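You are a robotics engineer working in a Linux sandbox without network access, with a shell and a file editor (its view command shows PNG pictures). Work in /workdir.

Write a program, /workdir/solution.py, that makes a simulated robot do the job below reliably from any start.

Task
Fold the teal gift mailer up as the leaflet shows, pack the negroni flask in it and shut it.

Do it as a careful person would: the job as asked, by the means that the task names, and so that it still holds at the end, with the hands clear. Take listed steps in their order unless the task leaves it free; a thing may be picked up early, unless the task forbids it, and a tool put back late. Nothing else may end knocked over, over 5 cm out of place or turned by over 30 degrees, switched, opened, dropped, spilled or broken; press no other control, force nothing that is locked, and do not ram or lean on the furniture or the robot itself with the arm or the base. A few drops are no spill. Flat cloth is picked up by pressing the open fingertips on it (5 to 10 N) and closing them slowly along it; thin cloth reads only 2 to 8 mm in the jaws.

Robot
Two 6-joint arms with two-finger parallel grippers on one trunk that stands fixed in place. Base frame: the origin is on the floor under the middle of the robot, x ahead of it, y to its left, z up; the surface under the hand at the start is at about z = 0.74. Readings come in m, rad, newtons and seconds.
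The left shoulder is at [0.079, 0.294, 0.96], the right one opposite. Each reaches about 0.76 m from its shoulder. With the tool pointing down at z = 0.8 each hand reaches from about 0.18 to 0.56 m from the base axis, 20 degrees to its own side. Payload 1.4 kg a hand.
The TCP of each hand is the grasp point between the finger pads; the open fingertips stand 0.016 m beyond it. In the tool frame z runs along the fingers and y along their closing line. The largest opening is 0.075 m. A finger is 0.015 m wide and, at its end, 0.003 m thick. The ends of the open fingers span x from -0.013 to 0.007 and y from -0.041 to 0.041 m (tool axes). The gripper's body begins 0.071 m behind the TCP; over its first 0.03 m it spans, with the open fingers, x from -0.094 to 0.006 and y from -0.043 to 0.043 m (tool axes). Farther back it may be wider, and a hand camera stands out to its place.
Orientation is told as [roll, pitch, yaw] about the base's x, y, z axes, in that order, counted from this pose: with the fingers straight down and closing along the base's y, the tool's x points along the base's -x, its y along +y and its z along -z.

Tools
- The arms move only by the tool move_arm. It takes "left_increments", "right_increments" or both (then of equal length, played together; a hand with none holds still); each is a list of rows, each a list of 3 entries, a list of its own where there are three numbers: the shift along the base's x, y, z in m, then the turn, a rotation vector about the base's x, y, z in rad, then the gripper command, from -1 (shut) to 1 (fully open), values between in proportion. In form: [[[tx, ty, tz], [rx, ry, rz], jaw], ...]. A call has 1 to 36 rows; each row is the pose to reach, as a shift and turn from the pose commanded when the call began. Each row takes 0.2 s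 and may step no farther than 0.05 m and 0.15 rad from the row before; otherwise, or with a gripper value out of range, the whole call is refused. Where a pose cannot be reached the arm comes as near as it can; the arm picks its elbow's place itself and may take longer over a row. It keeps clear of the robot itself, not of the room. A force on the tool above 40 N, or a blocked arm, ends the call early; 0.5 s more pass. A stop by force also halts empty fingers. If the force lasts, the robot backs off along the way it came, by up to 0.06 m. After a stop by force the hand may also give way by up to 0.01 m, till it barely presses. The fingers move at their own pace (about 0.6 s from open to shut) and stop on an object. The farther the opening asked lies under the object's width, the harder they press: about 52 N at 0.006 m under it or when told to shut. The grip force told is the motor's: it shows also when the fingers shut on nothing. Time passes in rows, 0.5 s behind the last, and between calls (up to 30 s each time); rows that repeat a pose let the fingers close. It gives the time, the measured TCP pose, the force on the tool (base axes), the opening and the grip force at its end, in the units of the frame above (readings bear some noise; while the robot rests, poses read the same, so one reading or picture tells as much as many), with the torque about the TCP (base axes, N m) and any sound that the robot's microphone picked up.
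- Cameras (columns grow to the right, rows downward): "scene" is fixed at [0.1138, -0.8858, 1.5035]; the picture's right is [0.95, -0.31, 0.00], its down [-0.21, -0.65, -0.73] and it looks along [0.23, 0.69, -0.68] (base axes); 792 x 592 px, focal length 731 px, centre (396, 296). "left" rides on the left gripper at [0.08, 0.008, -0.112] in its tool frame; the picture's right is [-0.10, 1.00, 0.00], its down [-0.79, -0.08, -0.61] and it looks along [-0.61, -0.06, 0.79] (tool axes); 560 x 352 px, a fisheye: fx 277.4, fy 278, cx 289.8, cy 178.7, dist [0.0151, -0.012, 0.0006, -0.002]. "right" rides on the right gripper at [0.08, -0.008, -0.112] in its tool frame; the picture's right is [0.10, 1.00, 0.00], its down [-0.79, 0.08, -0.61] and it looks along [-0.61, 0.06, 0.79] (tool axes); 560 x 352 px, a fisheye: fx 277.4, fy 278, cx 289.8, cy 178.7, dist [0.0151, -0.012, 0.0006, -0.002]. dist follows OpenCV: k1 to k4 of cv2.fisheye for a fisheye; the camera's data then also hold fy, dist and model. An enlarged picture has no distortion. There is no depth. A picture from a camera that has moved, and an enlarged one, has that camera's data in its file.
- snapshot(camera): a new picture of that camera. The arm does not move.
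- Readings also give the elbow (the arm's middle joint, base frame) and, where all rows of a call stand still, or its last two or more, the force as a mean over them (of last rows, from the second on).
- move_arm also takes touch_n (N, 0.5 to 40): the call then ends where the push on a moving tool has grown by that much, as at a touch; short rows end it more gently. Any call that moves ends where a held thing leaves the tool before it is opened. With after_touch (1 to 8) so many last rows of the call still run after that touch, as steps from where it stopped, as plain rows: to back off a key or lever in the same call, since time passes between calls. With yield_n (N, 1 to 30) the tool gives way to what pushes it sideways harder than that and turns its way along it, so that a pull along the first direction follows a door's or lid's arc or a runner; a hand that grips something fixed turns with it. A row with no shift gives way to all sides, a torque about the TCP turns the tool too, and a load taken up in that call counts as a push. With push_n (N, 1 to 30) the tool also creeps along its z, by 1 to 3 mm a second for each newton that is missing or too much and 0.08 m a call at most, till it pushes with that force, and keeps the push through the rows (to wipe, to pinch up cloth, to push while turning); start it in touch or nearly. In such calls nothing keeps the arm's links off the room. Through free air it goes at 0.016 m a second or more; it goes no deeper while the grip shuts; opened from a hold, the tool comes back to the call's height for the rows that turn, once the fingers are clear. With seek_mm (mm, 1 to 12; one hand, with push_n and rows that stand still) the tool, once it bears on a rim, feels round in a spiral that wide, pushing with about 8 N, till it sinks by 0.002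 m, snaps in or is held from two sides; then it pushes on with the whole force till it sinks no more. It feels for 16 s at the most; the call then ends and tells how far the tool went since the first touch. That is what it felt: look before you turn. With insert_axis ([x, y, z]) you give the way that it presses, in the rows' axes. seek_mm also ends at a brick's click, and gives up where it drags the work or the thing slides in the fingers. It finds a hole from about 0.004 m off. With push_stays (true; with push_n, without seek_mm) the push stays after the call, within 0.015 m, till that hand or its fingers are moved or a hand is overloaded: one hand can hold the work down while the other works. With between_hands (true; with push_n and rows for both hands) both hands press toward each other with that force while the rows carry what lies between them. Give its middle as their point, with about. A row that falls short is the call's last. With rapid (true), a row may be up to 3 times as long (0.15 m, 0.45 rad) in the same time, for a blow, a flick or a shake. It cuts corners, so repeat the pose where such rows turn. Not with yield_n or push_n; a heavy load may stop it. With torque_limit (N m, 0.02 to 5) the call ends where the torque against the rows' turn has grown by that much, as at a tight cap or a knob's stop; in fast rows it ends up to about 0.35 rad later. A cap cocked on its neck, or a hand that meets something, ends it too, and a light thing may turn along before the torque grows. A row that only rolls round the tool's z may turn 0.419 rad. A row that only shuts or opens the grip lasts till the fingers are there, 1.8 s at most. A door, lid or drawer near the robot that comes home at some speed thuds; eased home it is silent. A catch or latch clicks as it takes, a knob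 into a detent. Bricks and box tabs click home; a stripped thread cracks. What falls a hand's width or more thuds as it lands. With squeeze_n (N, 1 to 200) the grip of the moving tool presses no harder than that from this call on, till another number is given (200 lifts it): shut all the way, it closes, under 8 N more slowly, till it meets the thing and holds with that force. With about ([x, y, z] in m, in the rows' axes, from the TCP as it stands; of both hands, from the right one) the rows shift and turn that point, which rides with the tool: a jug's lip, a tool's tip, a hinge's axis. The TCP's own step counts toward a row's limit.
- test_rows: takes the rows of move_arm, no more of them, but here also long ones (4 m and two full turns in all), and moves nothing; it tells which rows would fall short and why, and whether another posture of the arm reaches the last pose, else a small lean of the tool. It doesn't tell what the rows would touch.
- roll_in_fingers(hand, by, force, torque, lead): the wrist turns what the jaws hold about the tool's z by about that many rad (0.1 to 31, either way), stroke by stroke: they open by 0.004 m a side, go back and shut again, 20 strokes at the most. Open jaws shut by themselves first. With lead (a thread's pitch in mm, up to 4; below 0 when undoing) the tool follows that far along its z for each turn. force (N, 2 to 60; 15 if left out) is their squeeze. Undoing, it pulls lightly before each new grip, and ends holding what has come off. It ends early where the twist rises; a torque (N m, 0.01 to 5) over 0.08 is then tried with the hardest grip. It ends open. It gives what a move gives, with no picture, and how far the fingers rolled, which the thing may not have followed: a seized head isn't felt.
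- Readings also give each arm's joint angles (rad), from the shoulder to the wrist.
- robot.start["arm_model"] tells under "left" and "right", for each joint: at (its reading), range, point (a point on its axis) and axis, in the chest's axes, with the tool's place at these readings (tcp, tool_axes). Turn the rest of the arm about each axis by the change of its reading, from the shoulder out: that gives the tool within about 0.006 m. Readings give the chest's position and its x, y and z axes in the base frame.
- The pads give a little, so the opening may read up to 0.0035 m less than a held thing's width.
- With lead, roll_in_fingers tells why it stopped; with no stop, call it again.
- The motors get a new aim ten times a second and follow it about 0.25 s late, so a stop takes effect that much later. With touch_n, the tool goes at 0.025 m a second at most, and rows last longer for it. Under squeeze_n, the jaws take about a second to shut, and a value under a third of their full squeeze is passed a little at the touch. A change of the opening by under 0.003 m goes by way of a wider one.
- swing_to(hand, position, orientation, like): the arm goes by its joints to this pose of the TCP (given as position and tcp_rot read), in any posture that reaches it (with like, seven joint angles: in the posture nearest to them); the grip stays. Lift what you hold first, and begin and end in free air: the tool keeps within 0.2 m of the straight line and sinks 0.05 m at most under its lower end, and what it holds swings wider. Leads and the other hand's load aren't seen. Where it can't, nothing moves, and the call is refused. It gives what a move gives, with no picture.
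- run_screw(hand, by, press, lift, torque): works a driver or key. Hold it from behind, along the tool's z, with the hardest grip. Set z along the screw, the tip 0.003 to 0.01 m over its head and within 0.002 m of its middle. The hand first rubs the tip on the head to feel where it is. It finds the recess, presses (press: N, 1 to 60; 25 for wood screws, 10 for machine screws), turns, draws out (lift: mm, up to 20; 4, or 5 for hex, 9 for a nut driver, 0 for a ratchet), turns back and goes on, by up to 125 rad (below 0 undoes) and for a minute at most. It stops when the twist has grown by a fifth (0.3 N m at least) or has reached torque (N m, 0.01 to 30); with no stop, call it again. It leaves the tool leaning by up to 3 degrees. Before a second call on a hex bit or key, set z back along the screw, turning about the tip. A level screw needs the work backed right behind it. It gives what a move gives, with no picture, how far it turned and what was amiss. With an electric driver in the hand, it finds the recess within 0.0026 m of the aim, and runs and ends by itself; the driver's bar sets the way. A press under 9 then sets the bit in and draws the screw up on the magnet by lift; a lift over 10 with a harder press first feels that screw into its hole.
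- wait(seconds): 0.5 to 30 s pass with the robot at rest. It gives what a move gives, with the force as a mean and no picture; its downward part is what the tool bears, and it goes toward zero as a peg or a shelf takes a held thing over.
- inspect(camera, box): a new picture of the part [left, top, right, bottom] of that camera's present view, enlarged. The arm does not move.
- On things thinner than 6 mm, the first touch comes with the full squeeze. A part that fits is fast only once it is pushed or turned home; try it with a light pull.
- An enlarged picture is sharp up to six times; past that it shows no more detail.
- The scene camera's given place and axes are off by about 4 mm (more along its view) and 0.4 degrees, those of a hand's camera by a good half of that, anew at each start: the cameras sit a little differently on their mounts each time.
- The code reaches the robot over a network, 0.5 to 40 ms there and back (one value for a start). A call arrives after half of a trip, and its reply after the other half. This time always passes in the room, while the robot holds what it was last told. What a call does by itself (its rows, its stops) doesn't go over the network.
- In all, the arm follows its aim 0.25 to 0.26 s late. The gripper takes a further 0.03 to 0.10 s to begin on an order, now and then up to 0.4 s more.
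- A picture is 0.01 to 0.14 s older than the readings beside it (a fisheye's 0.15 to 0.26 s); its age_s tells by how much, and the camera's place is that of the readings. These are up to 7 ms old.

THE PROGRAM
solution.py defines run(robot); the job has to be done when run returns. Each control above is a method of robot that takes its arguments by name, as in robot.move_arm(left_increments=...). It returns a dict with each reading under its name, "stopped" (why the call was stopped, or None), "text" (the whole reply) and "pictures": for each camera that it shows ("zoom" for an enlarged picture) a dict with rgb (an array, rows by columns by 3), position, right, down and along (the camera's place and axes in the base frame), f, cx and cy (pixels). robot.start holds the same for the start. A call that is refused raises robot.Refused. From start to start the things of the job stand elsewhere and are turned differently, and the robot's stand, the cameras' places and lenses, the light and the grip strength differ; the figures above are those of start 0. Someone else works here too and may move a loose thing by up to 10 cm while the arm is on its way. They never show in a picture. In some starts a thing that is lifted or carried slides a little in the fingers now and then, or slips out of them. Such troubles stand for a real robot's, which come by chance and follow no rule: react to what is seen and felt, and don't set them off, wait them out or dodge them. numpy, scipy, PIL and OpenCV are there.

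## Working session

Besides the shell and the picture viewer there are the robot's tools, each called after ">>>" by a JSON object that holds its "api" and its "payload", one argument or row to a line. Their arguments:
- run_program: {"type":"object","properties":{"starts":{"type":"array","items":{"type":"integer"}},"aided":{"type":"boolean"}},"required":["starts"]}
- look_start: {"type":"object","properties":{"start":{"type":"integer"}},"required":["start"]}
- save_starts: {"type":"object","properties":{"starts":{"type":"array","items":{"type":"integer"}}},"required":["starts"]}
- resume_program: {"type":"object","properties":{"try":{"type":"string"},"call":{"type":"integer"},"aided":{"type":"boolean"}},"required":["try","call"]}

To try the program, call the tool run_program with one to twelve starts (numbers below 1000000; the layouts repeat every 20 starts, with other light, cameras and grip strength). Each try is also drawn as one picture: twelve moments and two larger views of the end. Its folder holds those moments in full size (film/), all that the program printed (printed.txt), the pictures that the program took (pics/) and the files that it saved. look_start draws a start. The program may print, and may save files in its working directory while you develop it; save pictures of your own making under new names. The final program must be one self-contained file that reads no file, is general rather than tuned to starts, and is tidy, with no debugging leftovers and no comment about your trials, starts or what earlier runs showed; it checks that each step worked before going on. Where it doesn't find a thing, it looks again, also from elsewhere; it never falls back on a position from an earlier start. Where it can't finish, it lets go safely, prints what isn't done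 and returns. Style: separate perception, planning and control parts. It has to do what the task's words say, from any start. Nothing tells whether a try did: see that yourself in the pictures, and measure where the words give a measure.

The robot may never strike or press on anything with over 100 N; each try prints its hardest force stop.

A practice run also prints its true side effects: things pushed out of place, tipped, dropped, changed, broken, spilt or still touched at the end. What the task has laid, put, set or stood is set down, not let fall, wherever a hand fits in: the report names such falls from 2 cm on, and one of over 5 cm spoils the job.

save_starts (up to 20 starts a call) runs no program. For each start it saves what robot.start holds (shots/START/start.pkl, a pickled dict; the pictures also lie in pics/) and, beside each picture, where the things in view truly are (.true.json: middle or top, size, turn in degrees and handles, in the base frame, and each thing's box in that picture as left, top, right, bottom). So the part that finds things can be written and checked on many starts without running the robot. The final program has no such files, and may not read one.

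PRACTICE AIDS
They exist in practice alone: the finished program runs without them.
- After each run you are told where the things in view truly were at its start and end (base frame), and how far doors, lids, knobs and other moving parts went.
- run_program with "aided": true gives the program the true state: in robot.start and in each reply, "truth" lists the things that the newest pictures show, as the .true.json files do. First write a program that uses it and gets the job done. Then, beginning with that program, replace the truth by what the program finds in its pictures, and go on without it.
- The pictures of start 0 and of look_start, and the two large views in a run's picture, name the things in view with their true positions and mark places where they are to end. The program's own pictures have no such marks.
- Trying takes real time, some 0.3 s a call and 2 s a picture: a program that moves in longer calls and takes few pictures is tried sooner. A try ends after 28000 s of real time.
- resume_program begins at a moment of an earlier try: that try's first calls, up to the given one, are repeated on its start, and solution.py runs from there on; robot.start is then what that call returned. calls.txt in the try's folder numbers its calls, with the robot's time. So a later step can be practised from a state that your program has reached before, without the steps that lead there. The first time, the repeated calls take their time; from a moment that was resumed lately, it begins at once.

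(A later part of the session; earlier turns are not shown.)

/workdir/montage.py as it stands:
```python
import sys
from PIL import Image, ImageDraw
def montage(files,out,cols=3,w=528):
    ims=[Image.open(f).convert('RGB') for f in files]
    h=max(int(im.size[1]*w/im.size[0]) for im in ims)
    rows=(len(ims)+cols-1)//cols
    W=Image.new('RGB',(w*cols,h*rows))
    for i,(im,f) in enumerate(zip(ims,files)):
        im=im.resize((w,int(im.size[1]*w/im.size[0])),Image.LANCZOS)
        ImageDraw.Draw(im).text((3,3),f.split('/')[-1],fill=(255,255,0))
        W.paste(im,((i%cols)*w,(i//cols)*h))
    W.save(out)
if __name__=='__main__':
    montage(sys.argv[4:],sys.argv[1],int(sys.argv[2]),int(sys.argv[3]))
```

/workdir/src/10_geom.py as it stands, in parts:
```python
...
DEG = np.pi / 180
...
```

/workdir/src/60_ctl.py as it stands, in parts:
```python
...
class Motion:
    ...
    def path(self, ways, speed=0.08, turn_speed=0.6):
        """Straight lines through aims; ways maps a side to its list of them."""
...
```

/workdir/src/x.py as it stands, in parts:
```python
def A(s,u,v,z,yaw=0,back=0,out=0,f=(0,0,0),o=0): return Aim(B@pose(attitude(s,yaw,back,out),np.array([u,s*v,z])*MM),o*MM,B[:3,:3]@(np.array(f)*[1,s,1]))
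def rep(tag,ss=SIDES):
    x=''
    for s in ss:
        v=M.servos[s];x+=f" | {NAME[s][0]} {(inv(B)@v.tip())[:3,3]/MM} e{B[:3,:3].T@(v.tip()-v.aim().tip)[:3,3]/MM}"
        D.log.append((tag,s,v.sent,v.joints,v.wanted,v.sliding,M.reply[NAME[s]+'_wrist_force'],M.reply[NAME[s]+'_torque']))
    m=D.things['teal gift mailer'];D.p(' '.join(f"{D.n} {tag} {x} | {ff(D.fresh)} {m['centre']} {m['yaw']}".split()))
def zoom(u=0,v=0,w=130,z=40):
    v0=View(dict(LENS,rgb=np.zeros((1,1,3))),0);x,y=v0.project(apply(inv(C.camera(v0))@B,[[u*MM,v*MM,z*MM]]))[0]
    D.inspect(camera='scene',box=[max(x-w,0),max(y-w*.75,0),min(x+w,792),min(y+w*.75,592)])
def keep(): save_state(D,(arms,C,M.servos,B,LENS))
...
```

```bash
cd /workdir && cat src/60_ctl.py src/dev.py src/x.py src/e3.py src/e4.py build.sh show.sh
```

```text
# =============================================================================
# Control
# =============================================================================

class Aim:
    """A fingertip pose, the jaws' opening and the force to bear on the work there."""

    def __init__(self, tip, opening=0.0, force=(0, 0, 0), joints=None):
        self.tip, self.opening, self.joints = tip, opening, joints
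        self.force = np.array(force, float)


class Servo:
    """Turns aims into commands for one arm, allowing for its softness and friction."""

    STIFFNESS = np.array([250.0, 300, 250, 28, 23, 6])
    FRICTION = np.array([0.1, 0.3, 0.3, 0.55, 0.55, 0.65]) * DEG

    def __init__(self, model, start):
        self.model, self.side = model, model.side
        self.joints = model.rest
        self.read(start)
        self.command = read_pose(start, self.side)
        self.wanted = self.joints
        self.opening, self.force = FULL_OPENING, np.zeros(3)
        self.sliding = np.zeros(6)
        self.lag = np.c_[self.FRICTION, np.zeros(6)]
        self.lag_doubt = np.array([np.diag([0.25 * DEG, 0.5 * DEG]) ** 2] * 6)

    def read(self, reply):
        name = NAME[self.side]
        rough = np.array(reply[name + "_joint angles"])[REAL_JOINTS]
        fine = self.model.solve(read_pose(reply, self.side), rough, self.model.read_tcp)
        self.joints = rough if fine is None else fine
        self.read_opening = reply[name + "_opening"]

    def tip(self):
        return self.model.tip(self.joints)

    def aim(self):
        return Aim(self.model.tip(self.wanted), self.opening, self.force, self.wanted)

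    def commands(self, aims):
        """The TCP poses to command for a run of aims."""
        poses, last = [], self.joints
        for aim in aims:
            self.sliding = np.clip(self.sliding + (aim.joints - last) / (0.1 * DEG), -1, 1)
            torque = self.model.jacobian(aim.joints)[:3].T @ aim.force
            joints = aim.joints + torque / self.STIFFNESS + self.lag[:, 0] * self.sliding + self.lag[:, 1]
            self.sent = np.clip(joints, self.model.low + 0.01, self.model.high - 0.01)
            poses.append(self.model.read_tcp(self.sent))
            last = aim.joints
        self.wanted, self.opening, self.force = aims[-1].joints, aims[-1].opening, aims[-1].force
        return poses

    def learn(self):
        """Update friction and bias from where a move through free air came to rest."""
        for i in np.flatnonzero(np.abs(self.sliding) == 1):
            row = np.array([self.sliding[i], 1.0])
            gain = self.lag_doubt[i] @ row / (row @ self.lag_doubt[i] @ row + (0.25 * DEG) ** 2)
            surprise = self.sent[i] - self.joints[i] - row @ self.lag[i]
            self.lag[i] += gain * np.clip(surprise, -DEG, DEG)
            self.lag_doubt[i] += np.diag([0, 0.04 * DEG]) ** 2 - np.outer(gain, row @ self.lag_doubt[i])

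    def resync(self, reply):
        self.command = read_pose(reply, self.side)
        self.wanted, self.force = self.joints, np.zeros(3)


class Motion:
    """Plays paths of aims on one arm or on both together."""

    ROW_TIME = 0.2

    def __init__(self, robot, arms):
        self.robot = robot
        self.servos = {s: Servo(arms[s], robot.start) for s in SIDES}
        self.reply = robot.start

    def play(self, rows):
        """Run one aim a row; rows maps a side to its aims, with their joints solved."""
        count = max(len(aims) for aims in rows.values())
        rows = {s: aims + aims[-1:] * (count - len(aims)) for s, aims in rows.items()}
        poses = {s: [self.servos[s].command] + self.servos[s].commands(aims) for s, aims in rows.items()}
        steps = []
        for i in range(count):
            gaps = np.array([gap(poses[s][i + 1], poses[s][i]) for s in rows])
            parts = 1 + int(max(np.linalg.norm(gaps[:, :3], axis=1).max() / 0.049,
                                np.linalg.norm(gaps[:, 3:], axis=1).max() / 0.148))
            steps += [{s: (blend(poses[s][i], poses[s][i + 1], (k + 1) / parts), rows[s][i].opening)
                       for s in rows} for k in range(parts)]
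        for first in range(0, len(steps), 36):
            chunk, call = steps[first:first + 36], {}
            for s in rows:
                moves = [(gap(step[s][0], self.servos[s].command), step[s][1]) for step in chunk]
                call[NAME[s] + "_increments"] = [
                    [move[:3].tolist(), move[3:].tolist(), float(np.clip(2 * opening / FULL_OPENING - 1, -1, 1))]
                    for move, opening in moves]
            self.reply = self.robot.move_arm(**call)
            for s, servo in self.servos.items():
                servo.read(self.reply)
                if s in rows:
                    servo.command = chunk[-1][s][0]
            if self.reply["stopped"] or "out of reach" in self.reply["text"]:
                for s in rows:
                    self.servos[s].resync(self.reply)
                raise Failed("an arm was stopped on its way")

    def path(self, ways, speed=0.08, turn_speed=0.6):
        """Straight lines through aims; ways maps a side to its list of them."""
        last = {s: self.servos[s].aim() for s in ways}
        joints = {s: last[s].joints for s in ways}
        rows = {s: [] for s in ways}
        for leg in range(max(len(aims) for aims in ways.values())):
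            goal = {s: aims[min(leg, len(aims) - 1)] for s, aims in ways.items()}
            seconds = max(max(np.linalg.norm(gap(goal[s].tip, last[s].tip)[:3]) / speed,
                              np.linalg.norm(gap(goal[s].tip, last[s].tip)[3:]) / turn_speed,
                              np.linalg.norm(goal[s].force - last[s].force) / 20,
                              abs(goal[s].opening - last[s].opening) / 0.1) for s in ways)
            count = max(1, int(np.ceil(seconds / self.ROW_TIME - 0.2)))
            for s in ways:
                a, b, model = last[s], goal[s], self.servos[s].model
                for part in np.arange(1, count + 1) / count:
                    tip = blend(a.tip, b.tip, part)
                    joints[s] = model.solve(tip, joints[s])
                    if model.room(joints[s]) < 0:
                        raise Failed(f"the {NAME[s]} hand cannot reach its work")
                    rows[s].append(Aim(tip, a.opening + part * (b.opening - a.opening),
                                       a.force + part * (b.force - a.force), joints[s]))
            last = goal
        self.play(rows)

    def swing(self, goals):
        """Go through free air by the joints; goals maps a side to its aim."""
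        ends, count = {}, 2
        for s, goal in goals.items():
            servo = self.servos[s]
            ends[s] = servo.model.solve(goal.tip)
            if servo.model.room(ends[s]) < 0:
                raise Failed(f"the {NAME[s]} hand cannot reach its work")
            move = gap(goal.tip, servo.aim().tip)
            count = max(count, 2 + int(max(np.linalg.norm(move[:3]) / 0.04, np.linalg.norm(move[3:]) / 0.13,
                                           np.abs(ends[s] - servo.wanted).max() / 0.14)))
        parts = np.r_[np.arange(1, count) / (count - 0.8), 1]
        self.play({s: [Aim(None, goal.opening, joints=ends[s] * part + self.servos[s].wanted * (1 - part))
                       for part in parts] for s, goal in goals.items()})
        for s in goals:
            self.servos[s].learn()

    def look(self, *sides):
        """New views from these cameras, once the arms have come to rest."""
        time.sleep(0.4)
        return [self.view(s, self.robot.snapshot(camera=NAME.get(s, "scene"))) for s in sides]

    def view(self, side, reply):
        picture = reply["pictures"][NAME.get(side, "scene")]
        if not side:
            return View(picture, 0)
        servo = self.servos[side]
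        joints = servo.model.solve(camera_pose(picture) @ inv(servo.model.mount), servo.joints,
                                   servo.model.read_tcp)
        return View(picture, side, servo.joints if joints is None else joints)


def attitude(side, yaw=0.0, back=0.0, out=0.0):
    """A hand's axes in the mailer's frame, mirrored for the two sides.

    At yaw 0 the jaws close along v and the fingers' slanted edge faces the lid;
    yaw turns that edge toward the other hand. The wrist then leans toward the
    lid (back) and toward the hand's own side (out). All in degrees.
    """
    return rotv((-side * out * DEG, back * DEG, 0)) @ rotv((0, 0, -side * yaw * DEG)) @ DOWN


import faulthandler,sys,traceback
np.set_printoptions(precision=1,suppress=True,linewidth=220)
SHORT={'front wall':'front','back wall':'back','lid':'lid','tuck flap':'flap'}
for _s in SIDES:
    for a,b in(('front ear','front ear'),('back ear','back ear'),('lid wing','wing'),('outer wall','outer'),('wall top','top'),('inner wall','inner')): SHORT[NAME[_s]+' '+a]=(b,_s)
def nm(k): return k if isinstance(k,str) else ('L' if k[1]>0 else 'R')+k[0].replace('front ','f').replace('back ','b')
def ff(d): return ' '.join(f'{nm(k)}={v:.0f}' for k,v in d.items() if abs(v)>1.5)
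class Dev:
    def __init__(s,robot,limit=1500):
        s.r=robot;s.start=robot.start;s.Refused=robot.Refused;s.t0=time.time();s.limit=limit;s.n=0;s.folds={};s.things={};s.log=[];s.f=open('dev.txt','w');s.t=0;s.fresh={}
        s.note(robot.start);s.arm()
    def arm(s): faulthandler.dump_traceback_later(400,exit=True,file=s.f)
    def p(s,*a): print(*a,file=s.f,flush=True)
    def note(s,o):
        s.fresh={}
        for t in o.get('truth') or []:
            s.things[t['name']]=t
            if t['name'][17:] in SHORT: s.fresh[SHORT[t['name'][17:]]]=t['now']
        s.folds.update(s.fresh);s.t=o.get('time',s.t)
    def place(s):
        m=s.things['teal gift mailer'];return np.r_[m['centre'][:2],(m['yaw']+90)*DEG]
    def __getattr__(s,name):
        def call(**k):
            if time.time()-s.t0>s.limit: raise SystemExit('dev time limit')
            s.arm();o=getattr(s.r,name)(**k);s.n+=1;s.note(o)
            t=[x for x in o['text'].split('\n') if not x.startswith(('left_','right_','chest','time','stops so','taken')) and 'allow a turn' not in x and 'its own' not in x]
            if t: s.p('  !!',s.n,name,t)
            return o
        return call
class _P(pickle.Pickler):
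    def persistent_id(s,o): return o.__name__ if isinstance(o,type) and globals().get(o.__name__) is o else ('DEV' if isinstance(o,Dev) else None)
def save_state(D,obj):
    _P(open(f'state_{D.n}.pkl','wb')).dump((obj,D.n,D.folds,D.things));D.p('== checkpoint',D.n)
def load_state(D,path):
    class U(pickle.Unpickler):
        def persistent_load(s,n): return D if n=='DEV' else globals()[n]
    import io,base64,zlib
    obj,D.n,D.folds,D.things=U(io.BytesIO(zlib.decompress(base64.b64decode(path))) if len(path)>300 else open(path,'rb')).load();return obj
STATE=None
def A(s,u,v,z,yaw=0,back=0,out=0,f=(0,0,0),o=0): return Aim(B@pose(attitude(s,yaw,back,out),np.array([u,s*v,z])*MM),o*MM,B[:3,:3]@(np.array(f)*[1,s,1]))
def rep(tag,ss=SIDES):
    x=''
    for s in ss:
        v=M.servos[s];x+=f" | {NAME[s][0]} {(inv(B)@v.tip())[:3,3]/MM} e{B[:3,:3].T@(v.tip()-v.aim().tip)[:3,3]/MM}"
        D.log.append((tag,s,v.sent,v.joints,v.wanted,v.sliding,M.reply[NAME[s]+'_wrist_force'],M.reply[NAME[s]+'_torque']))
    m=D.things['teal gift mailer'];D.p(' '.join(f"{D.n} {tag} {x} | {ff(D.fresh)} {m['centre']} {m['yaw']}".split()))
def zoom(u=0,v=0,w=130,z=40):
    v0=View(dict(LENS,rgb=np.zeros((1,1,3))),0);x,y=v0.project(apply(inv(C.camera(v0))@B,[[u*MM,v*MM,z*MM]]))[0]
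    D.inspect(camera='scene',box=[max(x-w,0),max(y-w*.75,0),min(x+w,792),min(y+w*.75,592)])
def keep(): save_state(D,(arms,C,M.servos,B,LENS))
def run(robot):
    global D,M,C,B,arms,LENS
    D=robot=Dev(robot)
    try:
        if STATE:
            M=Motion.__new__(Motion);M.robot=D;M.reply=D.start
            arms,C,M.servos,B,LENS=load_state(D,STATE)
        else:
            LENS={k:v for k,v in robot.start['pictures']['scene'].items() if k!='rgb'}
            arms={s:ArmModel(robot.start,s) for s in SIDES};M=Motion(robot,arms);C=Calibration(arms,robot.start['pictures']['scene'])
            C.new_place(D.place());B=on_table(D.place())
            for s in (0,1,-1): C.add(M.view(s,robot.start))
            C.solve()
            for a in [(90,110,150,0,0,10),(40,110,120,70,0,20),(-20,115,130,130,-10,15),(60,80,80,20,15,35),(80,90,90,-40,0,10),(20,115,90,40,-25,10)]:
                M.swing({s:A(s,*a) for s in SIDES})
                [C.add(v) for v in M.look(1,-1)];sc=C.solve()
            D.p(np.array(sc),C.places[-1]*1000,D.place()*1000)
            B=on_table(C.places[-1]);keep()
        experiment()
    except Failed: traceback.print_exc(limit=-4)
    pickle.dump(D.log,open('log.pkl','wb'))
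def experiment():
        M.swing({1:A(1,10,55,25,0,0,20),-1:A(-1,-122,50,20,90,-8,10)});rep('above')
        M.path({1:[A(1,10,55,2.6,0,0,20),A(1,10,55,2.6,0,0,20,f=(0,0,-14))],-1:[A(-1,-120,50,1,90,-8,10),A(-1,-120,50,1,90,-8,10,f=(0,0,-1))]},0.04);rep('down');keep()
        def arc(t,r,f=0,lift=0): return A(-1,-54-r*np.cos(t*DEG)-3,50,1.3+r*np.sin(t*DEG),90,-8,10,f=(f*np.cos(t*DEG),0,-f*np.sin(t*DEG)+lift))
        M.path({-1:[arc(0,55,0,-1),arc(0,55,4,-1)]},0.03);rep('press');zoom(-90,-20,60,0)
        M.path({-1:[arc(10,55,4),arc(20,55,3)]},0.03);rep('20');zoom(-90,-20,60,0)
        M.path({-1:[arc(25,45),arc(45,42)]},0.04);rep('45')
        last=45
        for top in (60,90,110,130):
            M.path({-1:[arc(t,42) for t in np.linspace(last,top,5)]},0.05);rep(f'to {top}',[-1])
            if top==130: zoom(-60,0)
            last=max(top-70,12)
            M.path({-1:[arc(t,42) for t in np.linspace(top,last,5)]},0.05);rep(f'back {last}',[-1])
        D.wait(seconds=5);rep('wait');zoom(-60,0);keep()
        def arc(t,r,f=0,lift=0): return A(-1,0,93.2+r*np.cos(t*DEG)+3,1.3+r*np.sin(t*DEG),0,0,30,f=(0,-f*np.cos(t*DEG),-f*np.sin(t*DEG)+lift))
        M.path({-1:[A(-1,-100,60,90,90,-10,10)]},0.1)
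        M.swing({-1:A(-1,0,220,60,0,0,30)})
        M.path({-1:[arc(0,125),arc(0,116.6,0,-1),arc(0,116.6,4,-1)]},0.05);rep('press')
        M.path({-1:[arc(5,116.6,4),arc(10,116.6,3)]},0.03);rep('10');zoom(0,-150,80,0)
        M.path({-1:[arc(12,100),arc(30,100)]},0.05);rep('30')
        M.path({-1:[arc(45,100),arc(60,100)]},0.05);rep('60');zoom(0,-100)
        M.path({-1:[arc(45,100),arc(30,100),arc(10,100),arc(5,130)]},0.08);rep('off');keep()
def experiment():
    global B
    M.swing({s:A(s,10,80,25,0,0,10) for s in SIDES})
    M.path({s:[A(s,10,80,8,0,0,10)] for s in SIDES},0.03)
    for du,dv,z,pic in [(0,0,5,1),(0,0,3,0),(0,0,1,0),(0,0,-1,1),(0,0,-3,0),(0,0,-5,1),(5,0,-5,0),(10,0,-5,1),(0,0,-5,0),(-10,0,-5,1),(0,0,-5,0),(0,-8,-5,0),(0,-16,-5,1),(0,0,-5,0),(0,10,-5,1),(0,0,-5,0),(0,0,-1,0),(0,0,3,0),(0,0,7,0)]:
        M.path({s:[A(s,10+du,80+dv,z,0,0,10)] for s in SIDES},0.03)
        x=f'{du} {dv} {z}'
        for s in SIDES:
            v=M.servos[s];x+=f" | {(inv(B)@v.tip())[:3,3]/MM} F{M.reply[NAME[s]+'_wrist_force']} dq{np.round((v.sent-v.joints-v.lag[:,1])/DEG*10).astype(int)}"
        if pic:
            v=M.look(1)[0];f=fit_blank(v,inv(C.camera(v))@B)
            if f: x+=f' Ltrue {(inv(f[0])@inv(C.camera(v))@M.servos[1].tip())[:3,3]/MM}'
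        D.p(' '.join(x.split()))
    M.path({s:[A(s,10,80,1,0,0,10)] for s in SIDES},0.03)
    B=on_table([0.385,0,0])
    M.path({s:[A(s,10,80,1,0,0,10)] for s in SIDES},0.05);rep('dragged')
    M.path({s:[A(s,0,80,3,0,0,10),A(s,0,80,20,0,0,10),A(s,40,100,80,20,0,10)] for s in SIDES},0.08)
    C.new_place([0.37,0,0]);D.p([C.add(v) for v in M.look(1,-1,0)],np.array(C.solve())[-3:],C.places[-1]*1000);B=on_table(C.places[-1]);keep()
#!/bin/bash
# build.sh [-s run call] files...
cd /workdir; S=""
if [ "$1" = -s ]; then S=$(ls runs/$2*/state_$3.pkl); echo $S; shift 3; fi
cat src/[0-9]*.py src/dev.py "$@" > solution.py
[ -n "$S" ] && python3 -c "import base64,zlib;print('STATE=%r'%base64.b64encode(zlib.compress(open('$S','rb').read())).decode())" >> solution.py
python3 -m py_compile solution.py
#!/bin/bash
cd /workdir; date; R=$(ls -d runs/* | tail -1); cat $R/dev.txt; python3 montage.py pics/m.png ${1:-3} ${2:-480} $(ls $R/pics/*${4:-zoom}.png | tail -${3:-12})
```

View /workdir/start0/pics/000_scene.png

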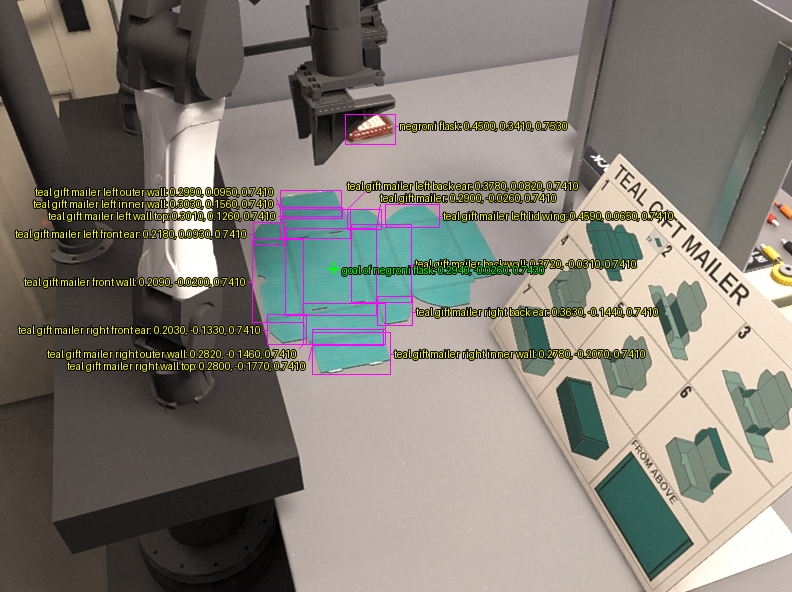

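```bash
cd /workdir && cat dry.py; cat runs/011_start0/dev.txt; ls runs/011_start0 runs/011_start0/pics pics; python3 -c "
import json
t=json.load(open('shots/0/pics/000_scene.true.json')) if __import__('os').path.exists('shots/0/pics/000_scene.true.json') else None
print(json.dumps(t)[:3500])"; ls shots/0 shots/0/pics
```

```text
import solution as S, os
from solution import *
os.makedirs('/tmp/dry',exist_ok=True)
st=pickle.load(open('shots/0/start.pkl','rb'));os.chdir('/tmp/dry')
PL={'plate':(loft((850,-90,152,-470,470),(895,-90,152,-470,470),spacing=0.02),np.eye(4))}
def play(self,rows):
    count=max(len(a) for a in rows.values());worst={};self.robot.n+=1
    for i in range(count):
        for s,a in rows.items():
            a=a[min(i,len(a)-1)];v=self.servos[s];v.joints=v.wanted=v.sent=a.joints;v.opening=v.read_opening=a.opening;v.force=a.force
            r=v.model.room(a.joints)
            if r<0.06: worst['room',s]=min(worst.get(('room',s),1),r)
        H={s:hand_solids(v.tip(),v.opening) for s,v in self.servos.items()}
        c=clearances(H[1],H[-1],0.008)
        for s in rows:
            c.update(clearances(H[s],PL,0.008))
            for k,(so,at) in H[s].items():
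                z=apply(at,so.corners)[:,2].min()-TABLE_Z
                if z<(-0.003 if k[-1]==0 else 0.006): c[k,'table']=z
        for k,d in c.items(): worst[k]=min(worst.get(k,1),d)
    if worst: print(self.robot.n,'line',[f.lineno for f in traceback.extract_stack() if f.name=='experiment'],[(k,round(float(d)*1000)) for k,d in sorted(worst.items(),key=lambda x:x[1])[:3]])
Motion.play=play;Motion.look=lambda s,*a:[]
S.zoom=S.rep=S.keep=lambda *a,**k:None
class R:
    start=st;Refused=KeyError
    def __getattr__(s,n): return lambda **k:dict(st,text='')
S.run(R());print('dry done')
60 above | l [ 8.8 55. 23.7] e[-1.2 0. -1.3] | r [-122.7 -50. 19.2] e[-0.7 0. -0.8] | [0.372, -0.002, 0.742] -90.0
61 down | l [ 7.1 57.2 -0.5] e[-2.9 2.2 -3.1] | r [-121. -52.3 1.8] e[-1. -2.3 0.8] | [0.372, -0.002, 0.741] -90.0
== checkpoint 61
62 press | l [ 7. 56.9 -0.5] e[-3. 1.9 -3.1] | r [-119.3 -53. 2.1] e[-7.3 -3. 0.8] | [0.372, -0.002, 0.741] -90.0
64 20 | l [ 6.9 56.9 -0.4] e[-3.1 1.9 -3. ] | r [-101.8 -48.2 21.7] e[6.9 1.8 1.6] | [0.372, -0.002, 0.741] -90.0
66 45 | l [ 6.9 56.9 -0.4] e[-3.1 1.9 -3. ] | r [-87.2 -48.1 31.8] e[-0.5 1.9 0.8] | [0.372, -0.002, 0.741] -90.0
67 to 60 | r [-78.6 -48.5 38.3] e[-0.6 1.5 0.6] | [0.372, -0.002, 0.741] -90.0
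68 back 12 | r [-98.8 -52.1 9.9] e[-0.7 -2.1 -0.1] | [0.372, -0.002, 0.741] -90.0
69 to 90 | r [-59. -49.7 43.3] e[-2. 0.3 0. ] | [0.372, -0.002, 0.741] -90.0
70 back 20 | r [-97.5 -50.1 15.7] e[-1.1 -0.1 0. ] | [0.372, -0.002, 0.741] -90.0
71 to 110 | r [-44.7 -50.4 40.4] e[-2.1 -0.4 -0.3] | [0.372, -0.002, 0.741] -90.0
72 back 40 | r [-90.6 -50.5 27.9] e[-1.4 -0.5 -0.4] | [0.372, -0.002, 0.741] -90.0
73 to 130 | r [-30. -47.7 33.7] e[0. 2.3 0.2] | [0.372, -0.002, 0.741] -90.0
75 back 60 | r [-77.2 -50.9 37.3] e[ 0.8 -0.9 -0.4] | [0.372, -0.002, 0.741] -90.0
76 wait | l [ 6.9 56.8 -0.4] e[-3.1 1.8 -3. ] | r [-77.2 -50.9 37.3] e[ 0.8 -0.9 -0.4] | [0.372, -0.002, 0.741] -90.0
== checkpoint 77
80 press | l [ 6.8 56.6 -0.4] e[-3.2 1.6 -3. ] | r [ 0.5 -210.6 1.4] e[0.5 2.2 0.1] | [0.372, -0.002, 0.741] -90.0
81 10 | l [ 6.8 56.6 -0.4] e[-3.2 1.6 -3. ] | r [ 0.2 -208.5 22.5] e[0.2 2.5 1. ] | [0.372, -0.002, 0.741] -90.0
83 30 | l [ 6.8 56.6 -0.3] e[-3.2 1.6 -2.9] | r [ 0.9 -182.2 52.5] e[0.9 0.6 1.2] | [0.372, -0.002, 0.741] -90.0
84 60 | l [ 6.8 56.6 -0.3] e[-3.2 1.6 -2.9] | r [ -1.3 -146.6 88.9] e[-1.3 -0.4 1. ] | [0.372, -0.002, 0.741] -90.0
86 off | l [ 7. 56.5 -0.3] e[-3. 1.5 -2.9] | r [ 2.4 -224.8 12.9] e[2.4 0.9 0.2] | [0.372, -0.002, 0.741] -90.0
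== checkpoint 86
pics:
all0.png
all1.png
m.png
m2.png
rect.png
rect_raw.png

runs/011_start0:
calls.txt
dev.txt
film
film.png
log.pkl
pics
printed.txt
solution.py
state_61.pkl
state_77.pkl
state_86.pkl

runs/011_start0/pics:
073_scene.json
073_scene.png
078_zoom.json
078_zoom.png
080_zoom.json
080_zoom.png
091_zoom.json
091_zoom.png
096_zoom.json
096_zoom.png
102_zoom.json
102_zoom.png
105_zoom.json
105_zoom.png
{"time_s": 0.0, "things": [{"name": "teal gift mailer", "centre": [0.29, -0.026, 0.741], "size": [0.186, 0.108, 0.003], "yaw": -94.0, "tilt": 0, "foot_top_z": [0.74, 0.743], "box": [285, 228, 376, 315]}, {"name": "negroni flask", "centre": [0.45, 0.341, 0.753], "size": [0.057, 0.125, 0.027], "yaw": 97.0, "tilt": 0, "foot_top_z": [0.74, 0.767], "box": [345, 114, 395, 144]}, {"name": "teal gift mailer inside", "top": [0.294, -0.026, 0.743], "size": [0.142, 0.081], "yaw": -94.0}, {"name": "teal gift mailer left inner wall", "centre": [0.303, 0.156, 0.741], "handles": [[0.304, 0.175, 0.741]], "moves": "turns", "axis": [1.0, -0.07, 0.0], "pivot": [0.301, 0.129, 0.741], "now": 0.0, "shut_open": [90.0, 0.0], "box": [280, 190, 341, 216]}, {"name": "teal gift mailer left wall top", "centre": [0.301, 0.126, 0.741], "moves": "turns", "axis": [1.0, -0.07, 0.0], "pivot": [0.301, 0.122, 0.741], "now": 0.0, "shut_open": [90.0, 0.0], "box": [282, 207, 342, 218]}, {"name": "teal gift mailer left outer wall", "centre": [0.299, 0.095, 0.741], "moves": "turns", "axis": [1.0, -0.07, 0.0], "pivot": [0.297, 0.067, 0.741], "now": -0.0, "shut_open": [90.0, 0.0], "box": [280, 209, 350, 238]}, {"name": "teal gift mailer left back ear", "centre": [0.378, 0.082, 0.741], "handles": [[0.376, 0.101, 0.741]], "moves": "turns", "axis": [1.0, -0.07, 0.0], "pivot": [0.379, 0.058, 0.741], "now": 0.0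, "shut_open": [90.0, 0.0], "box": [347, 209, 381, 229]}, {"name": "teal gift mailer right outer wall", "centre": [0.282, -0.146, 0.741], "moves": "turns", "axis": [-1.0, 0.07, 0.0], "pivot": [0.284, -0.119, 0.741], "now": -0.0, "shut_open": [90.0, 0.0], "box": [303, 303, 385, 344]}, {"name": "teal gift mailer right front ear", "centre": [0.203, -0.133, 0.741], "handles": [[0.205, -0.152, 0.741]], "moves": "turns", "axis": [-1.0, 0.07, 0.0], "pivot": [0.202, -0.11, 0.741], "now": -0.0, "shut_open": [90.0, 0.0], "box": [267, 314, 306, 344]}, {"name": "teal gift mailer front wall", "centre": [0.209, -0.02, 0.741], "moves": "turns", "axis": [0.07, 1.0, 0.0], "pivot": [0.237, -0.022, 0.741], "now": 0.0, "shut_open": [90.0, 0.0], "box": [252, 239, 303, 322]}, {"name": "teal gift mailer left front ear", "centre": [0.218, 0.093, 0.741], "handles": [[0.223, 0.111, 0.741]], "moves": "turns", "axis": [1.0, -0.07, 0.0], "pivot": [0.215, 0.07, 0.741], "now": -0.0, "shut_open": [90.0, 0.0], "box": [253, 222, 284, 244]}, {"name": "teal gift mailer right wall top", "centre": [0.28, -0.177, 0.741], "moves": "turns", "axis": [-1.0, 0.07, 0.0], "pivot": [0.28, -0.174, 0.741], "now": 0.0, "shut_open": [90.0, 0.0], "box": [312, 329, 383, 345]}, {"name": "teal gift mailer left lid wing", "centre": [0.459, 0.065, 0.741], "handles": [[0.472, 0.082, 0.741]], "moves": "turns", "axis": [1.0, -0.07, 0.0], "pivot": [0.455, 0.045, 0.741], "now": 0.0, "shut_open": [90.0, 0.0], "box": [385, 204, 439, 227]}, {"name": "teal gift mailer right back ear", "centre": [0.363, -0.144, 0.741], "handles": [[0.357, -0.162, 0.741]], "moves": "turns", "axis": [-1.0, 0.07, 0.0], "pivot": [0.366, -0.121, 0.741], "now": 0.0, "shut_open": [90.0, 0.0], "box": [377, 296, 412, 325]}, {"name": "teal gift mailer back wall",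 "centre": [0.372, -0.031, 0.741], "moves": "turns", "axis": [-0.07, -1.0, 0.0], "pivot": [0.344, -0.029, 0.741], "now": -0.0, "shut_open": [90.0, 0.0], "box": [351, 224, 411, 302]}, {"name": "teal gift mailer right inner wall", "centre": [0.278, -0.207, 0.741], "handles": [[0.277, -0.227, 0.741]], "moves": "turn
shots/0:
pics
start.pkl

shots/0/pics:
000_left.json
000_left.png
000_left.true.json
000_right.json
000_right.png
000_right.true.json
000_scene.json
000_scene.png
000_scene.true.json
```

```bash
cd /workdir && cat > src/e5.py <<'EOF'
def experiment():
        def arc(t,r,f=0,lift=0): return A(-1,-54-r*np.cos(t*DEG)-3,50,1.0+r*np.sin(t*DEG),90,-8,3,f=(f*np.cos(t*DEG),0,-f*np.sin(t*DEG)+lift))
        D.snapshot(camera='scene')
        for f in (4,8,11):
            M.path({-1:[arc(0,55,f,0)]},0.03);rep(f'press {f}',[-1])
        zoom(-90,-20,60,0)
        for t,f in ((2,8),(4,6),(7,5),(12,5),(20,4)):
            M.path({-1:[arc(t,55,f)]},0.02);rep(f'lift {t}',[-1])
        zoom(-90,-20,60,0);keep()
        M.path({-1:[arc(25,45),arc(45,42)]},0.04);rep('45')
        last=45
        for top in (60,90,110,130):
            M.path({-1:[arc(t,42) for t in np.linspace(last,top,5)]},0.05);rep(f'to {top}',[-1])
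            if top==130: zoom(-60,0)
            last=max(top-70,12)
            M.path({-1:[arc(t,42) for t in np.linspace(top,last,5)]},0.05);rep(f'back {last}',[-1])
        D.wait(seconds=5);rep('wait');zoom(-60,0);keep()
EOF
./build.sh -s 011 61 src/x.py src/e5.py && timeout 100 python3 dry.py
```

```text
runs/011_start0/state_61.pkl
78 line [755] [(('rail', 'rail'), 6)]
79 line [758] [(('rail', 'rail'), 6)]
dry done
```

>>> {"api": "resume_program", "payload": {
  "try": "011_start0",
  "call": 61,
  "aided": true
}}

```text
start 0: the program ran to its end; ended at 93 s after 23 calls; force stops 0; side effects: gift is still touched; picture: runs/012_start0/film.png
truly, at the start (base frame, m): teal gift mailer middle [0.29, -0.026, 0.741], turned -94.0 degrees; negroni flask middle [0.45, 0.341, 0.753], turned 97.0 degrees; teal gift mailer inside top [0.294, -0.026, 0.743], turned -94.0 degrees; teal gift mailer left inner wall middle [0.303, 0.156, 0.741], turned to 0.0 degrees (shut 90.0, open 0.0); teal gift mailer left wall top middle [0.301, 0.126, 0.741], turned to 0.0 degrees (shut 90.0, open 0.0); teal gift mailer left outer wall middle [0.299, 0.095, 0.741], turned to -0.0 degrees (shut 90.0, open 0.0); teal gift mailer left back ear middle [0.378, 0.082, 0.741], turned to 0.0 degrees (shut 90.0, open 0.0); teal gift mailer right outer wall middle [0.282, -0.146, 0.741], turned to -0.0 degrees (shut 90.0, open 0.0); teal gift mailer right front ear middle [0.203, -0.133, 0.741], turned to -0.0 degrees (shut 90.0, open 0.0); teal gift mailer front wall middle [0.209, -0.02, 0.741], turned to 0.0 degrees (shut 90.0, open 0.0); teal gift mailer left front ear middle [0.218, 0.093, 0.741], turned to -0.0 degrees (shut 90.0, open 0.0); teal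 gift mailer right wall top middle [0.28, -0.177, 0.741], turned to 0.0 degrees (shut 90.0, open 0.0); teal gift mailer left lid wing middle [0.459, 0.065, 0.741], turned to 0.0 degrees (shut 90.0, open 0.0); teal gift mailer right back ear middle [0.363, -0.144, 0.741], turned to 0.0 degrees (shut 90.0, open 0.0); teal gift mailer back wall middle [0.372, -0.031, 0.741], turned to -0.0 degrees (shut 90.0, open 0.0); teal gift mailer right inner wall middle [0.278, -0.207, 0.741], turned to 0.0 degrees (shut 90.0, open 0.0)
truly, at the end (base frame, m): teal gift mailer middle [0.372, -0.002, 0.741], turned -90.0 degrees; negroni flask middle [0.45, 0.341, 0.753], turned 97.0 degrees; teal gift mailer inside top [0.376, -0.002, 0.743], turned -90.0 degrees; teal gift mailer left outer wall middle [0.372, 0.119, 0.741], turned to 0.0 degrees (shut 90.0, open 0.0); teal gift mailer front wall middle [0.291, -0.002, 0.742], turned to 1.3 degrees (shut 90.0, open 0.0); teal gift mailer right front ear middle [0.292, -0.115, 0.742], turned to 0.0 degrees (shut 90.0, open 0.0); teal gift mailer left back ear middle [0.452, 0.111, 0.742], turned to 0.1 degrees (shut 90.0, open 0.0); teal gift mailer left wall top middle [0.372, 0.15, 0.742], turned to 0.0 degrees (shut 90.0, open 0.0); teal gift mailer back wall middle [0.454, -0.002, 0.741], turned to 0.0 degrees (shut 90.0, open 0.0); teal gift mailer left front ear middle [0.292, 0.112, 0.742], turned to 0.0 degrees (shut 90.0, open 0.0); teal gift mailer right outer wall middle [0.372, -0.123, 0.742], turned to 0.0 degrees (shut 90.0, open 0.0); teal gift mailer left inner wall middle [0.372, 0.18, 0.742], turned to -0.0 degrees (shut 90.0, open 0.0); teal gift mailer right wall top middle [0.372, -0.154, 0.742], turned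 to -0.0 degrees (shut 90.0, open 0.0); teal gift mailer left lid wing middle [0.535, 0.1, 0.742], turned to 0.1 degrees (shut 90.0, open 0.0); teal gift mailer right inner wall middle [0.372, -0.184, 0.742], turned to -0.0 degrees (shut 90.0, open 0.0); teal gift mailer lid middle [0.534, -0.002, 0.742], turned to -0.0 degrees (shut 90.0, open 0.0)
truly, parts that move: teal gift mailer left inner wall turns from 90 (shut) to 0 (open) degrees: 0 at the start, 0 to 0 on the way, -0 at the end; teal gift mailer left wall top turns from 90 (shut) to 0 (open) degrees: 0 at the start, 0 to 0 on the way, 0 at the end; teal gift mailer left outer wall turns from 90 (shut) to 0 (open) degrees: -0 at the start, -0 to -0 on the way, 0 at the end; teal gift mailer left back ear turns from 90 (shut) to 0 (open) degrees: 0 at the start, 0 to 0.1 on the way, 0.1 at the end; teal gift mailer right outer wall turns from 90 (shut) to 0 (open) degrees: -0 at the start, -0 to -0 on the way, 0 at the end; teal gift mailer right front ear turns from 90 (shut) to 0 (open) degrees: -0 at the start, -0 to -0 on the way, 0 at the end; teal gift mailer front wall turns from 90 (shut) to 0 (open) degrees: 0 at the start, 0 to 1.5 on the way, 1.3 at the end; teal gift mailer left front ear turns from 90 (shut) to 0 (open) degrees: -0 at the start, -0 to -0 on the way, 0 at the end
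```

```bash
cd /workdir && ./show.sh 2 640 4
```

```text
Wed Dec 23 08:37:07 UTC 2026
63 press 4 | r [-111.3 -50.7 2.3] e[ 0.7 -0.7 1.3] | [0.372, -0.002, 0.741] -90.0
64 press 8 | r [-110.2 -51.2 2.5] e[ 1.8 -1.2 1.5] | [0.372, -0.002, 0.741] -90.0
65 press 11 | r [-109. -51.6 2.6] e[ 3. -1.6 1.6] | [0.372, -0.002, 0.741] -90.0
67 lift 2 | r [-109.1 -51. 3.9] e[ 2.8 -1. 0.9] | [0.372, -0.002, 0.741] -90.0
68 lift 4 | r [-109.5 -50.4 4.9] e[ 2.3 -0.4 0. ] | [0.372, -0.002, 0.741] -90.0
69 lift 7 | r [-106.9 -48.8 8.7] e[4.7 1.2 1. ] | [0.372, -0.002, 0.741] -90.0
70 lift 12 | r [-103.9 -44.9 14.3] e[6.8 5.1 1.9] | [0.372, -0.002, 0.741] -90.0
71 lift 20 | r [-102.3 -47.4 21.3] e[6.4 2.6 1.5] | [0.372, -0.002, 0.741] -90.0
== checkpoint 72
73 45 | l [ 7.3 57. -0.4] e[-2.7 2. -3. ] | r [-88.7 -49.9 31.7] e[-2. 0.1 1. ] | [0.372, -0.002, 0.741] -90.0
74 to 60 | r [-79.1 -49.1 37.9] e[-1.1 0.9 0.5] | [0.372, -0.002, 0.741] -90.0
75 back 12 | r [-99.2 -50.9 9.4] e[-1.1 -0.9 -0.4] | [0.372, -0.002, 0.741] -90.0
76 to 90 | r [-58.5 -49.5 42.7] e[-1.5 0.5 -0.3] | [0.372, -0.002, 0.741] -90.0
77 back 20 | r [-95.7 -51.1 14.4] e[ 0.8 -1.1 -0.9] | [0.372, -0.002, 0.741] -90.0
78 to 110 | r [-44.7 -49.4 39.1] e[-2.1 0.6 -1.3] | [0.372, -0.002, 0.741] -90.0
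79 back 40 | r [-90.3 -52.1 27.4] e[-1.1 -2.1 -0.6] | [0.372, -0.002, 0.741] -90.0
80 to 130 | r [-29.7 -47.7 33.6] e[0.3 2.3 0.5] | [0.372, -0.002, 0.741] -90.0
82 back 60 | r [-77.8 -50.6 38.5] e[ 0.2 -0.6 1.2] | [0.372, -0.002, 0.741] -90.0
83 wait | l [ 7.2 56.8 -0.3] e[-2.8 1.8 -2.9] | r [-77.8 -50.6 38.5] e[ 0.2 -0.6 1.2] | [0.372, -0.002, 0.741] -90.0
== checkpoint 84
```

View /workdir/pics/m.png

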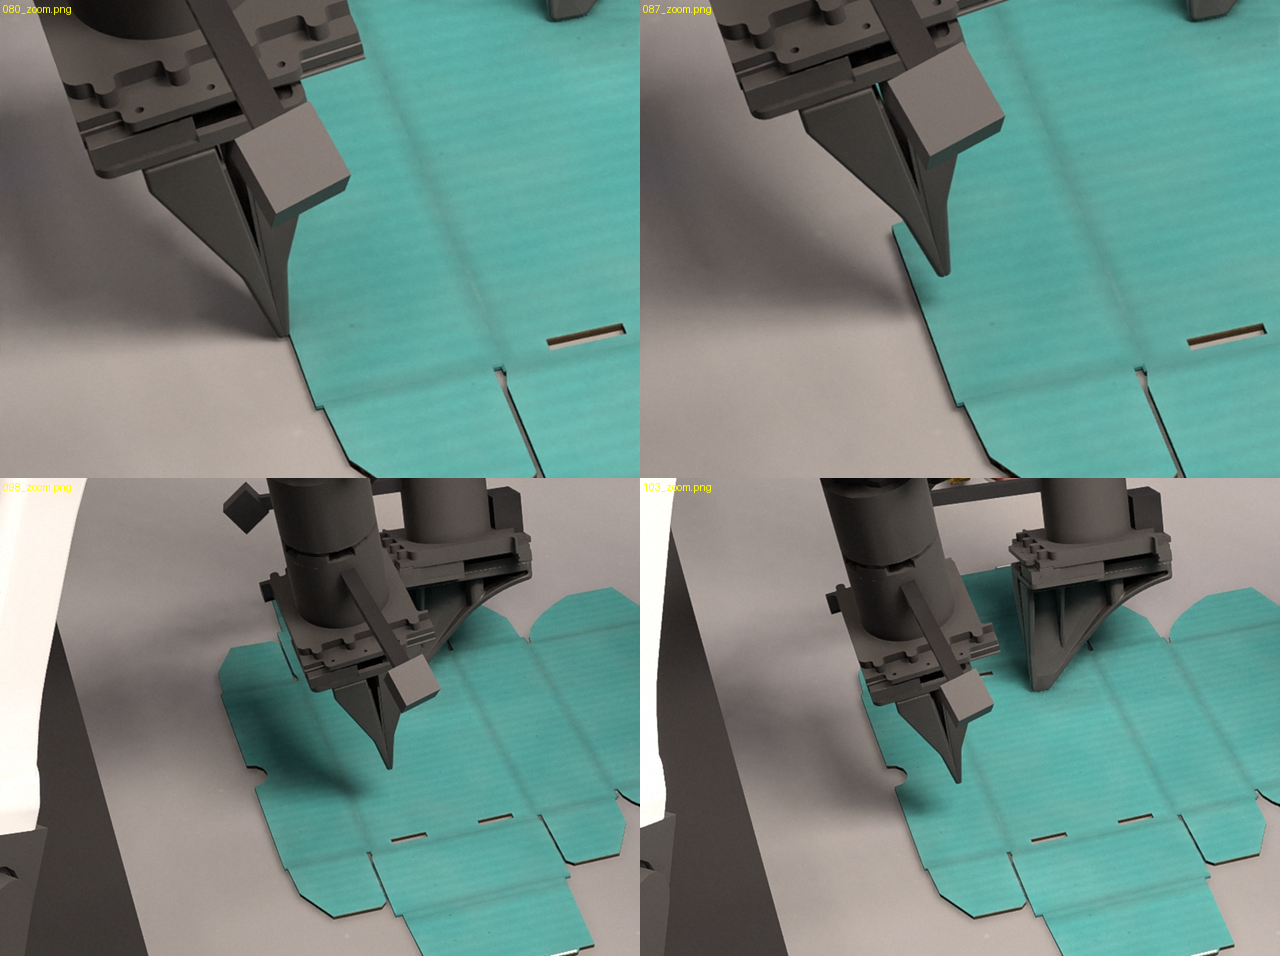

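```bash
cd /workdir && sed -i "s/def ff(d): return .*/def ff(d): return ' '.join(f'{nm(k)}={v:.1f}' if abs(v)<10 else f'{nm(k)}={v:.0f}' for k,v in d.items() if abs(v)>0.35)/" src/dev.py && cat > src/e5.py <<'EOF'
def experiment():
        def arc(t,r,f=0,lift=0): return A(-1,-54-r*np.cos(t*DEG)-3,50,0+r*np.sin(t*DEG),90,-8,3,f=(f*np.cos(t*DEG),0,-f*np.sin(t*DEG)+lift))
        D.snapshot(camera='scene')
        def F(): return M.reply['right_wrist_force']
        for f in (6,12):
            M.path({-1:[arc(0,55,f,-1.5)]},0.03);rep(f'press {f} {F()}',[-1])
        zoom(-110,-50,40,0)
        for t in (1,2,3,4,6,9,13,20):
            M.path({-1:[arc(t,55,12,-1.5)]},0.02);rep(f'lift {t} {F()}',[-1])
            if t in (4,20):zoom(-110,-50,40,0)
        keep()
        if D.folds['front']<10:
            def arc(t,r,f=0,lift=0): return A(-1,-54-r*np.cos(t*DEG)+15*np.cos(12*DEG),50,15*np.sin(12*DEG)+r*np.sin(t*DEG),90,-12,3,f=(f*np.cos(t*DEG),0,-f*np.sin(t*DEG)+lift),o=30)
            M.path({-1:[arc(20,65),arc(0,60),arc(0,60,0,-1.5)]},0.03);rep(f'down {F()}',[-1])
            for f in (6,12):
                M.path({-1:[arc(0,55,f,-1.5)]},0.03);rep(f'press {f} {F()}',[-1])
            zoom(-110,-50,40,0)
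            for t in (1,2,3,4,6,9,13,20):
                M.path({-1:[arc(t,55,12,-1.5)]},0.02);rep(f'lift {t} {F()}',[-1])
                if t in (4,20):zoom(-110,-50,40,0)
            keep()
EOF
./build.sh -s 011 61 src/x.py src/e5.py
```

```text
runs/011_start0/state_61.pkl
```

>>> {"api": "resume_program", "payload": {
  "try": "011_start0",
  "call": 61,
  "aided": true
}}

```text
start 0: the program ran to its end; ended at 80 s after 28 calls; force stops 0; side effects: gift is still touched; picture: runs/013_start0/film.png
truly, at the start (base frame, m): teal gift mailer middle [0.29, -0.026, 0.741], turned -94.0 degrees; negroni flask middle [0.45, 0.341, 0.753], turned 97.0 degrees; teal gift mailer inside top [0.294, -0.026, 0.743], turned -94.0 degrees; teal gift mailer left inner wall middle [0.303, 0.156, 0.741], turned to 0.0 degrees (shut 90.0, open 0.0); teal gift mailer left wall top middle [0.301, 0.126, 0.741], turned to 0.0 degrees (shut 90.0, open 0.0); teal gift mailer left outer wall middle [0.299, 0.095, 0.741], turned to -0.0 degrees (shut 90.0, open 0.0); teal gift mailer left back ear middle [0.378, 0.082, 0.741], turned to 0.0 degrees (shut 90.0, open 0.0); teal gift mailer right outer wall middle [0.282, -0.146, 0.741], turned to -0.0 degrees (shut 90.0, open 0.0); teal gift mailer right front ear middle [0.203, -0.133, 0.741], turned to -0.0 degrees (shut 90.0, open 0.0); teal gift mailer front wall middle [0.209, -0.02, 0.741], turned to 0.0 degrees (shut 90.0, open 0.0); teal gift mailer left front ear middle [0.218, 0.093, 0.741], turned to -0.0 degrees (shut 90.0, open 0.0); teal gift mailer right wall top middle [0.28, -0.177, 0.741], turned to 0.0 degrees (shut 90.0, open 0.0); teal gift mailer left lid wing middle [0.459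, 0.065, 0.741], turned to 0.0 degrees (shut 90.0, open 0.0); teal gift mailer right back ear middle [0.363, -0.144, 0.741], turned to 0.0 degrees (shut 90.0, open 0.0); teal gift mailer back wall middle [0.372, -0.031, 0.741], turned to -0.0 degrees (shut 90.0, open 0.0); teal gift mailer right inner wall middle [0.278, -0.207, 0.741], turned to 0.0 degrees (shut 90.0, open 0.0)
truly, at the end (base frame, m): teal gift mailer middle [0.377, -0.003, 0.741], turned -88.0 degrees; negroni flask middle [0.45, 0.341, 0.753], turned 97.0 degrees; teal gift mailer inside top [0.381, -0.003, 0.743], turned -88.0 degrees; teal gift mailer front wall middle [0.296, -0.006, 0.741], turned to 0.0 degrees (shut 90.0, open 0.0); teal gift mailer left outer wall middle [0.372, 0.118, 0.742], turned to 0.1 degrees (shut 90.0, open 0.0); teal gift mailer right front ear middle [0.301, -0.12, 0.742], turned to 0.0 degrees (shut 90.0, open 0.0); teal gift mailer left back ear middle [0.452, 0.114, 0.742], turned to 0.2 degrees (shut 90.0, open 0.0); teal gift mailer left wall top middle [0.37, 0.149, 0.742], turned to 0.0 degrees (shut 90.0, open 0.0); teal gift mailer back wall middle [0.458, 0.0, 0.742], turned to 0.0 degrees (shut 90.0, open 0.0); teal gift mailer left front ear middle [0.292, 0.107, 0.742], turned to 0.0 degrees (shut 90.0, open 0.0); teal gift mailer right outer wall middle [0.382, -0.124, 0.742], turned to 0.2 degrees (shut 90.0, open 0.0); teal gift mailer left inner wall middle [0.369, 0.179, 0.742], turned to -0.0 degrees (shut 90.0, open 0.0); teal gift mailer right wall top middle [0.383, -0.155, 0.742], turned to -0.0 degrees (shut 90.0, open 0.0); teal gift mailer left lid wing middle [0.535, 0.106, 0.742], turned to 0.1 degrees (shut 90.0, open 0.0); teal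 gift mailer right inner wall middle [0.384, -0.185, 0.742], turned to -0.0 degrees (shut 90.0, open 0.0); teal gift mailer lid middle [0.538, 0.004, 0.742], turned to -0.0 degrees (shut 90.0, open 0.0)
truly, parts that move: teal gift mailer left inner wall turns from 90 (shut) to 0 (open) degrees: 0 at the start, 0 to 0 on the way, -0 at the end; teal gift mailer left wall top turns from 90 (shut) to 0 (open) degrees: 0 at the start, 0 to 0 on the way, 0 at the end; teal gift mailer left outer wall turns from 90 (shut) to 0 (open) degrees: -0 at the start, -0 to 0.1 on the way, 0.1 at the end; teal gift mailer left back ear turns from 90 (shut) to 0 (open) degrees: 0 at the start, 0 to 0.2 on the way, 0.2 at the end; teal gift mailer right outer wall turns from 90 (shut) to 0 (open) degrees: -0 at the start, -0 to 0.2 on the way, 0.2 at the end; teal gift mailer right front ear turns from 90 (shut) to 0 (open) degrees: -0 at the start, -0 to -0 on the way, 0 at the end; teal gift mailer front wall turns from 90 (shut) to 0 (open) degrees: 0 at the start, 0 to 3.3 on the way, 0 at the end; teal gift mailer left front ear turns from 90 (shut) to 0 (open) degrees: -0 at the start, -0 to -0 on the way, 0 at the end
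```

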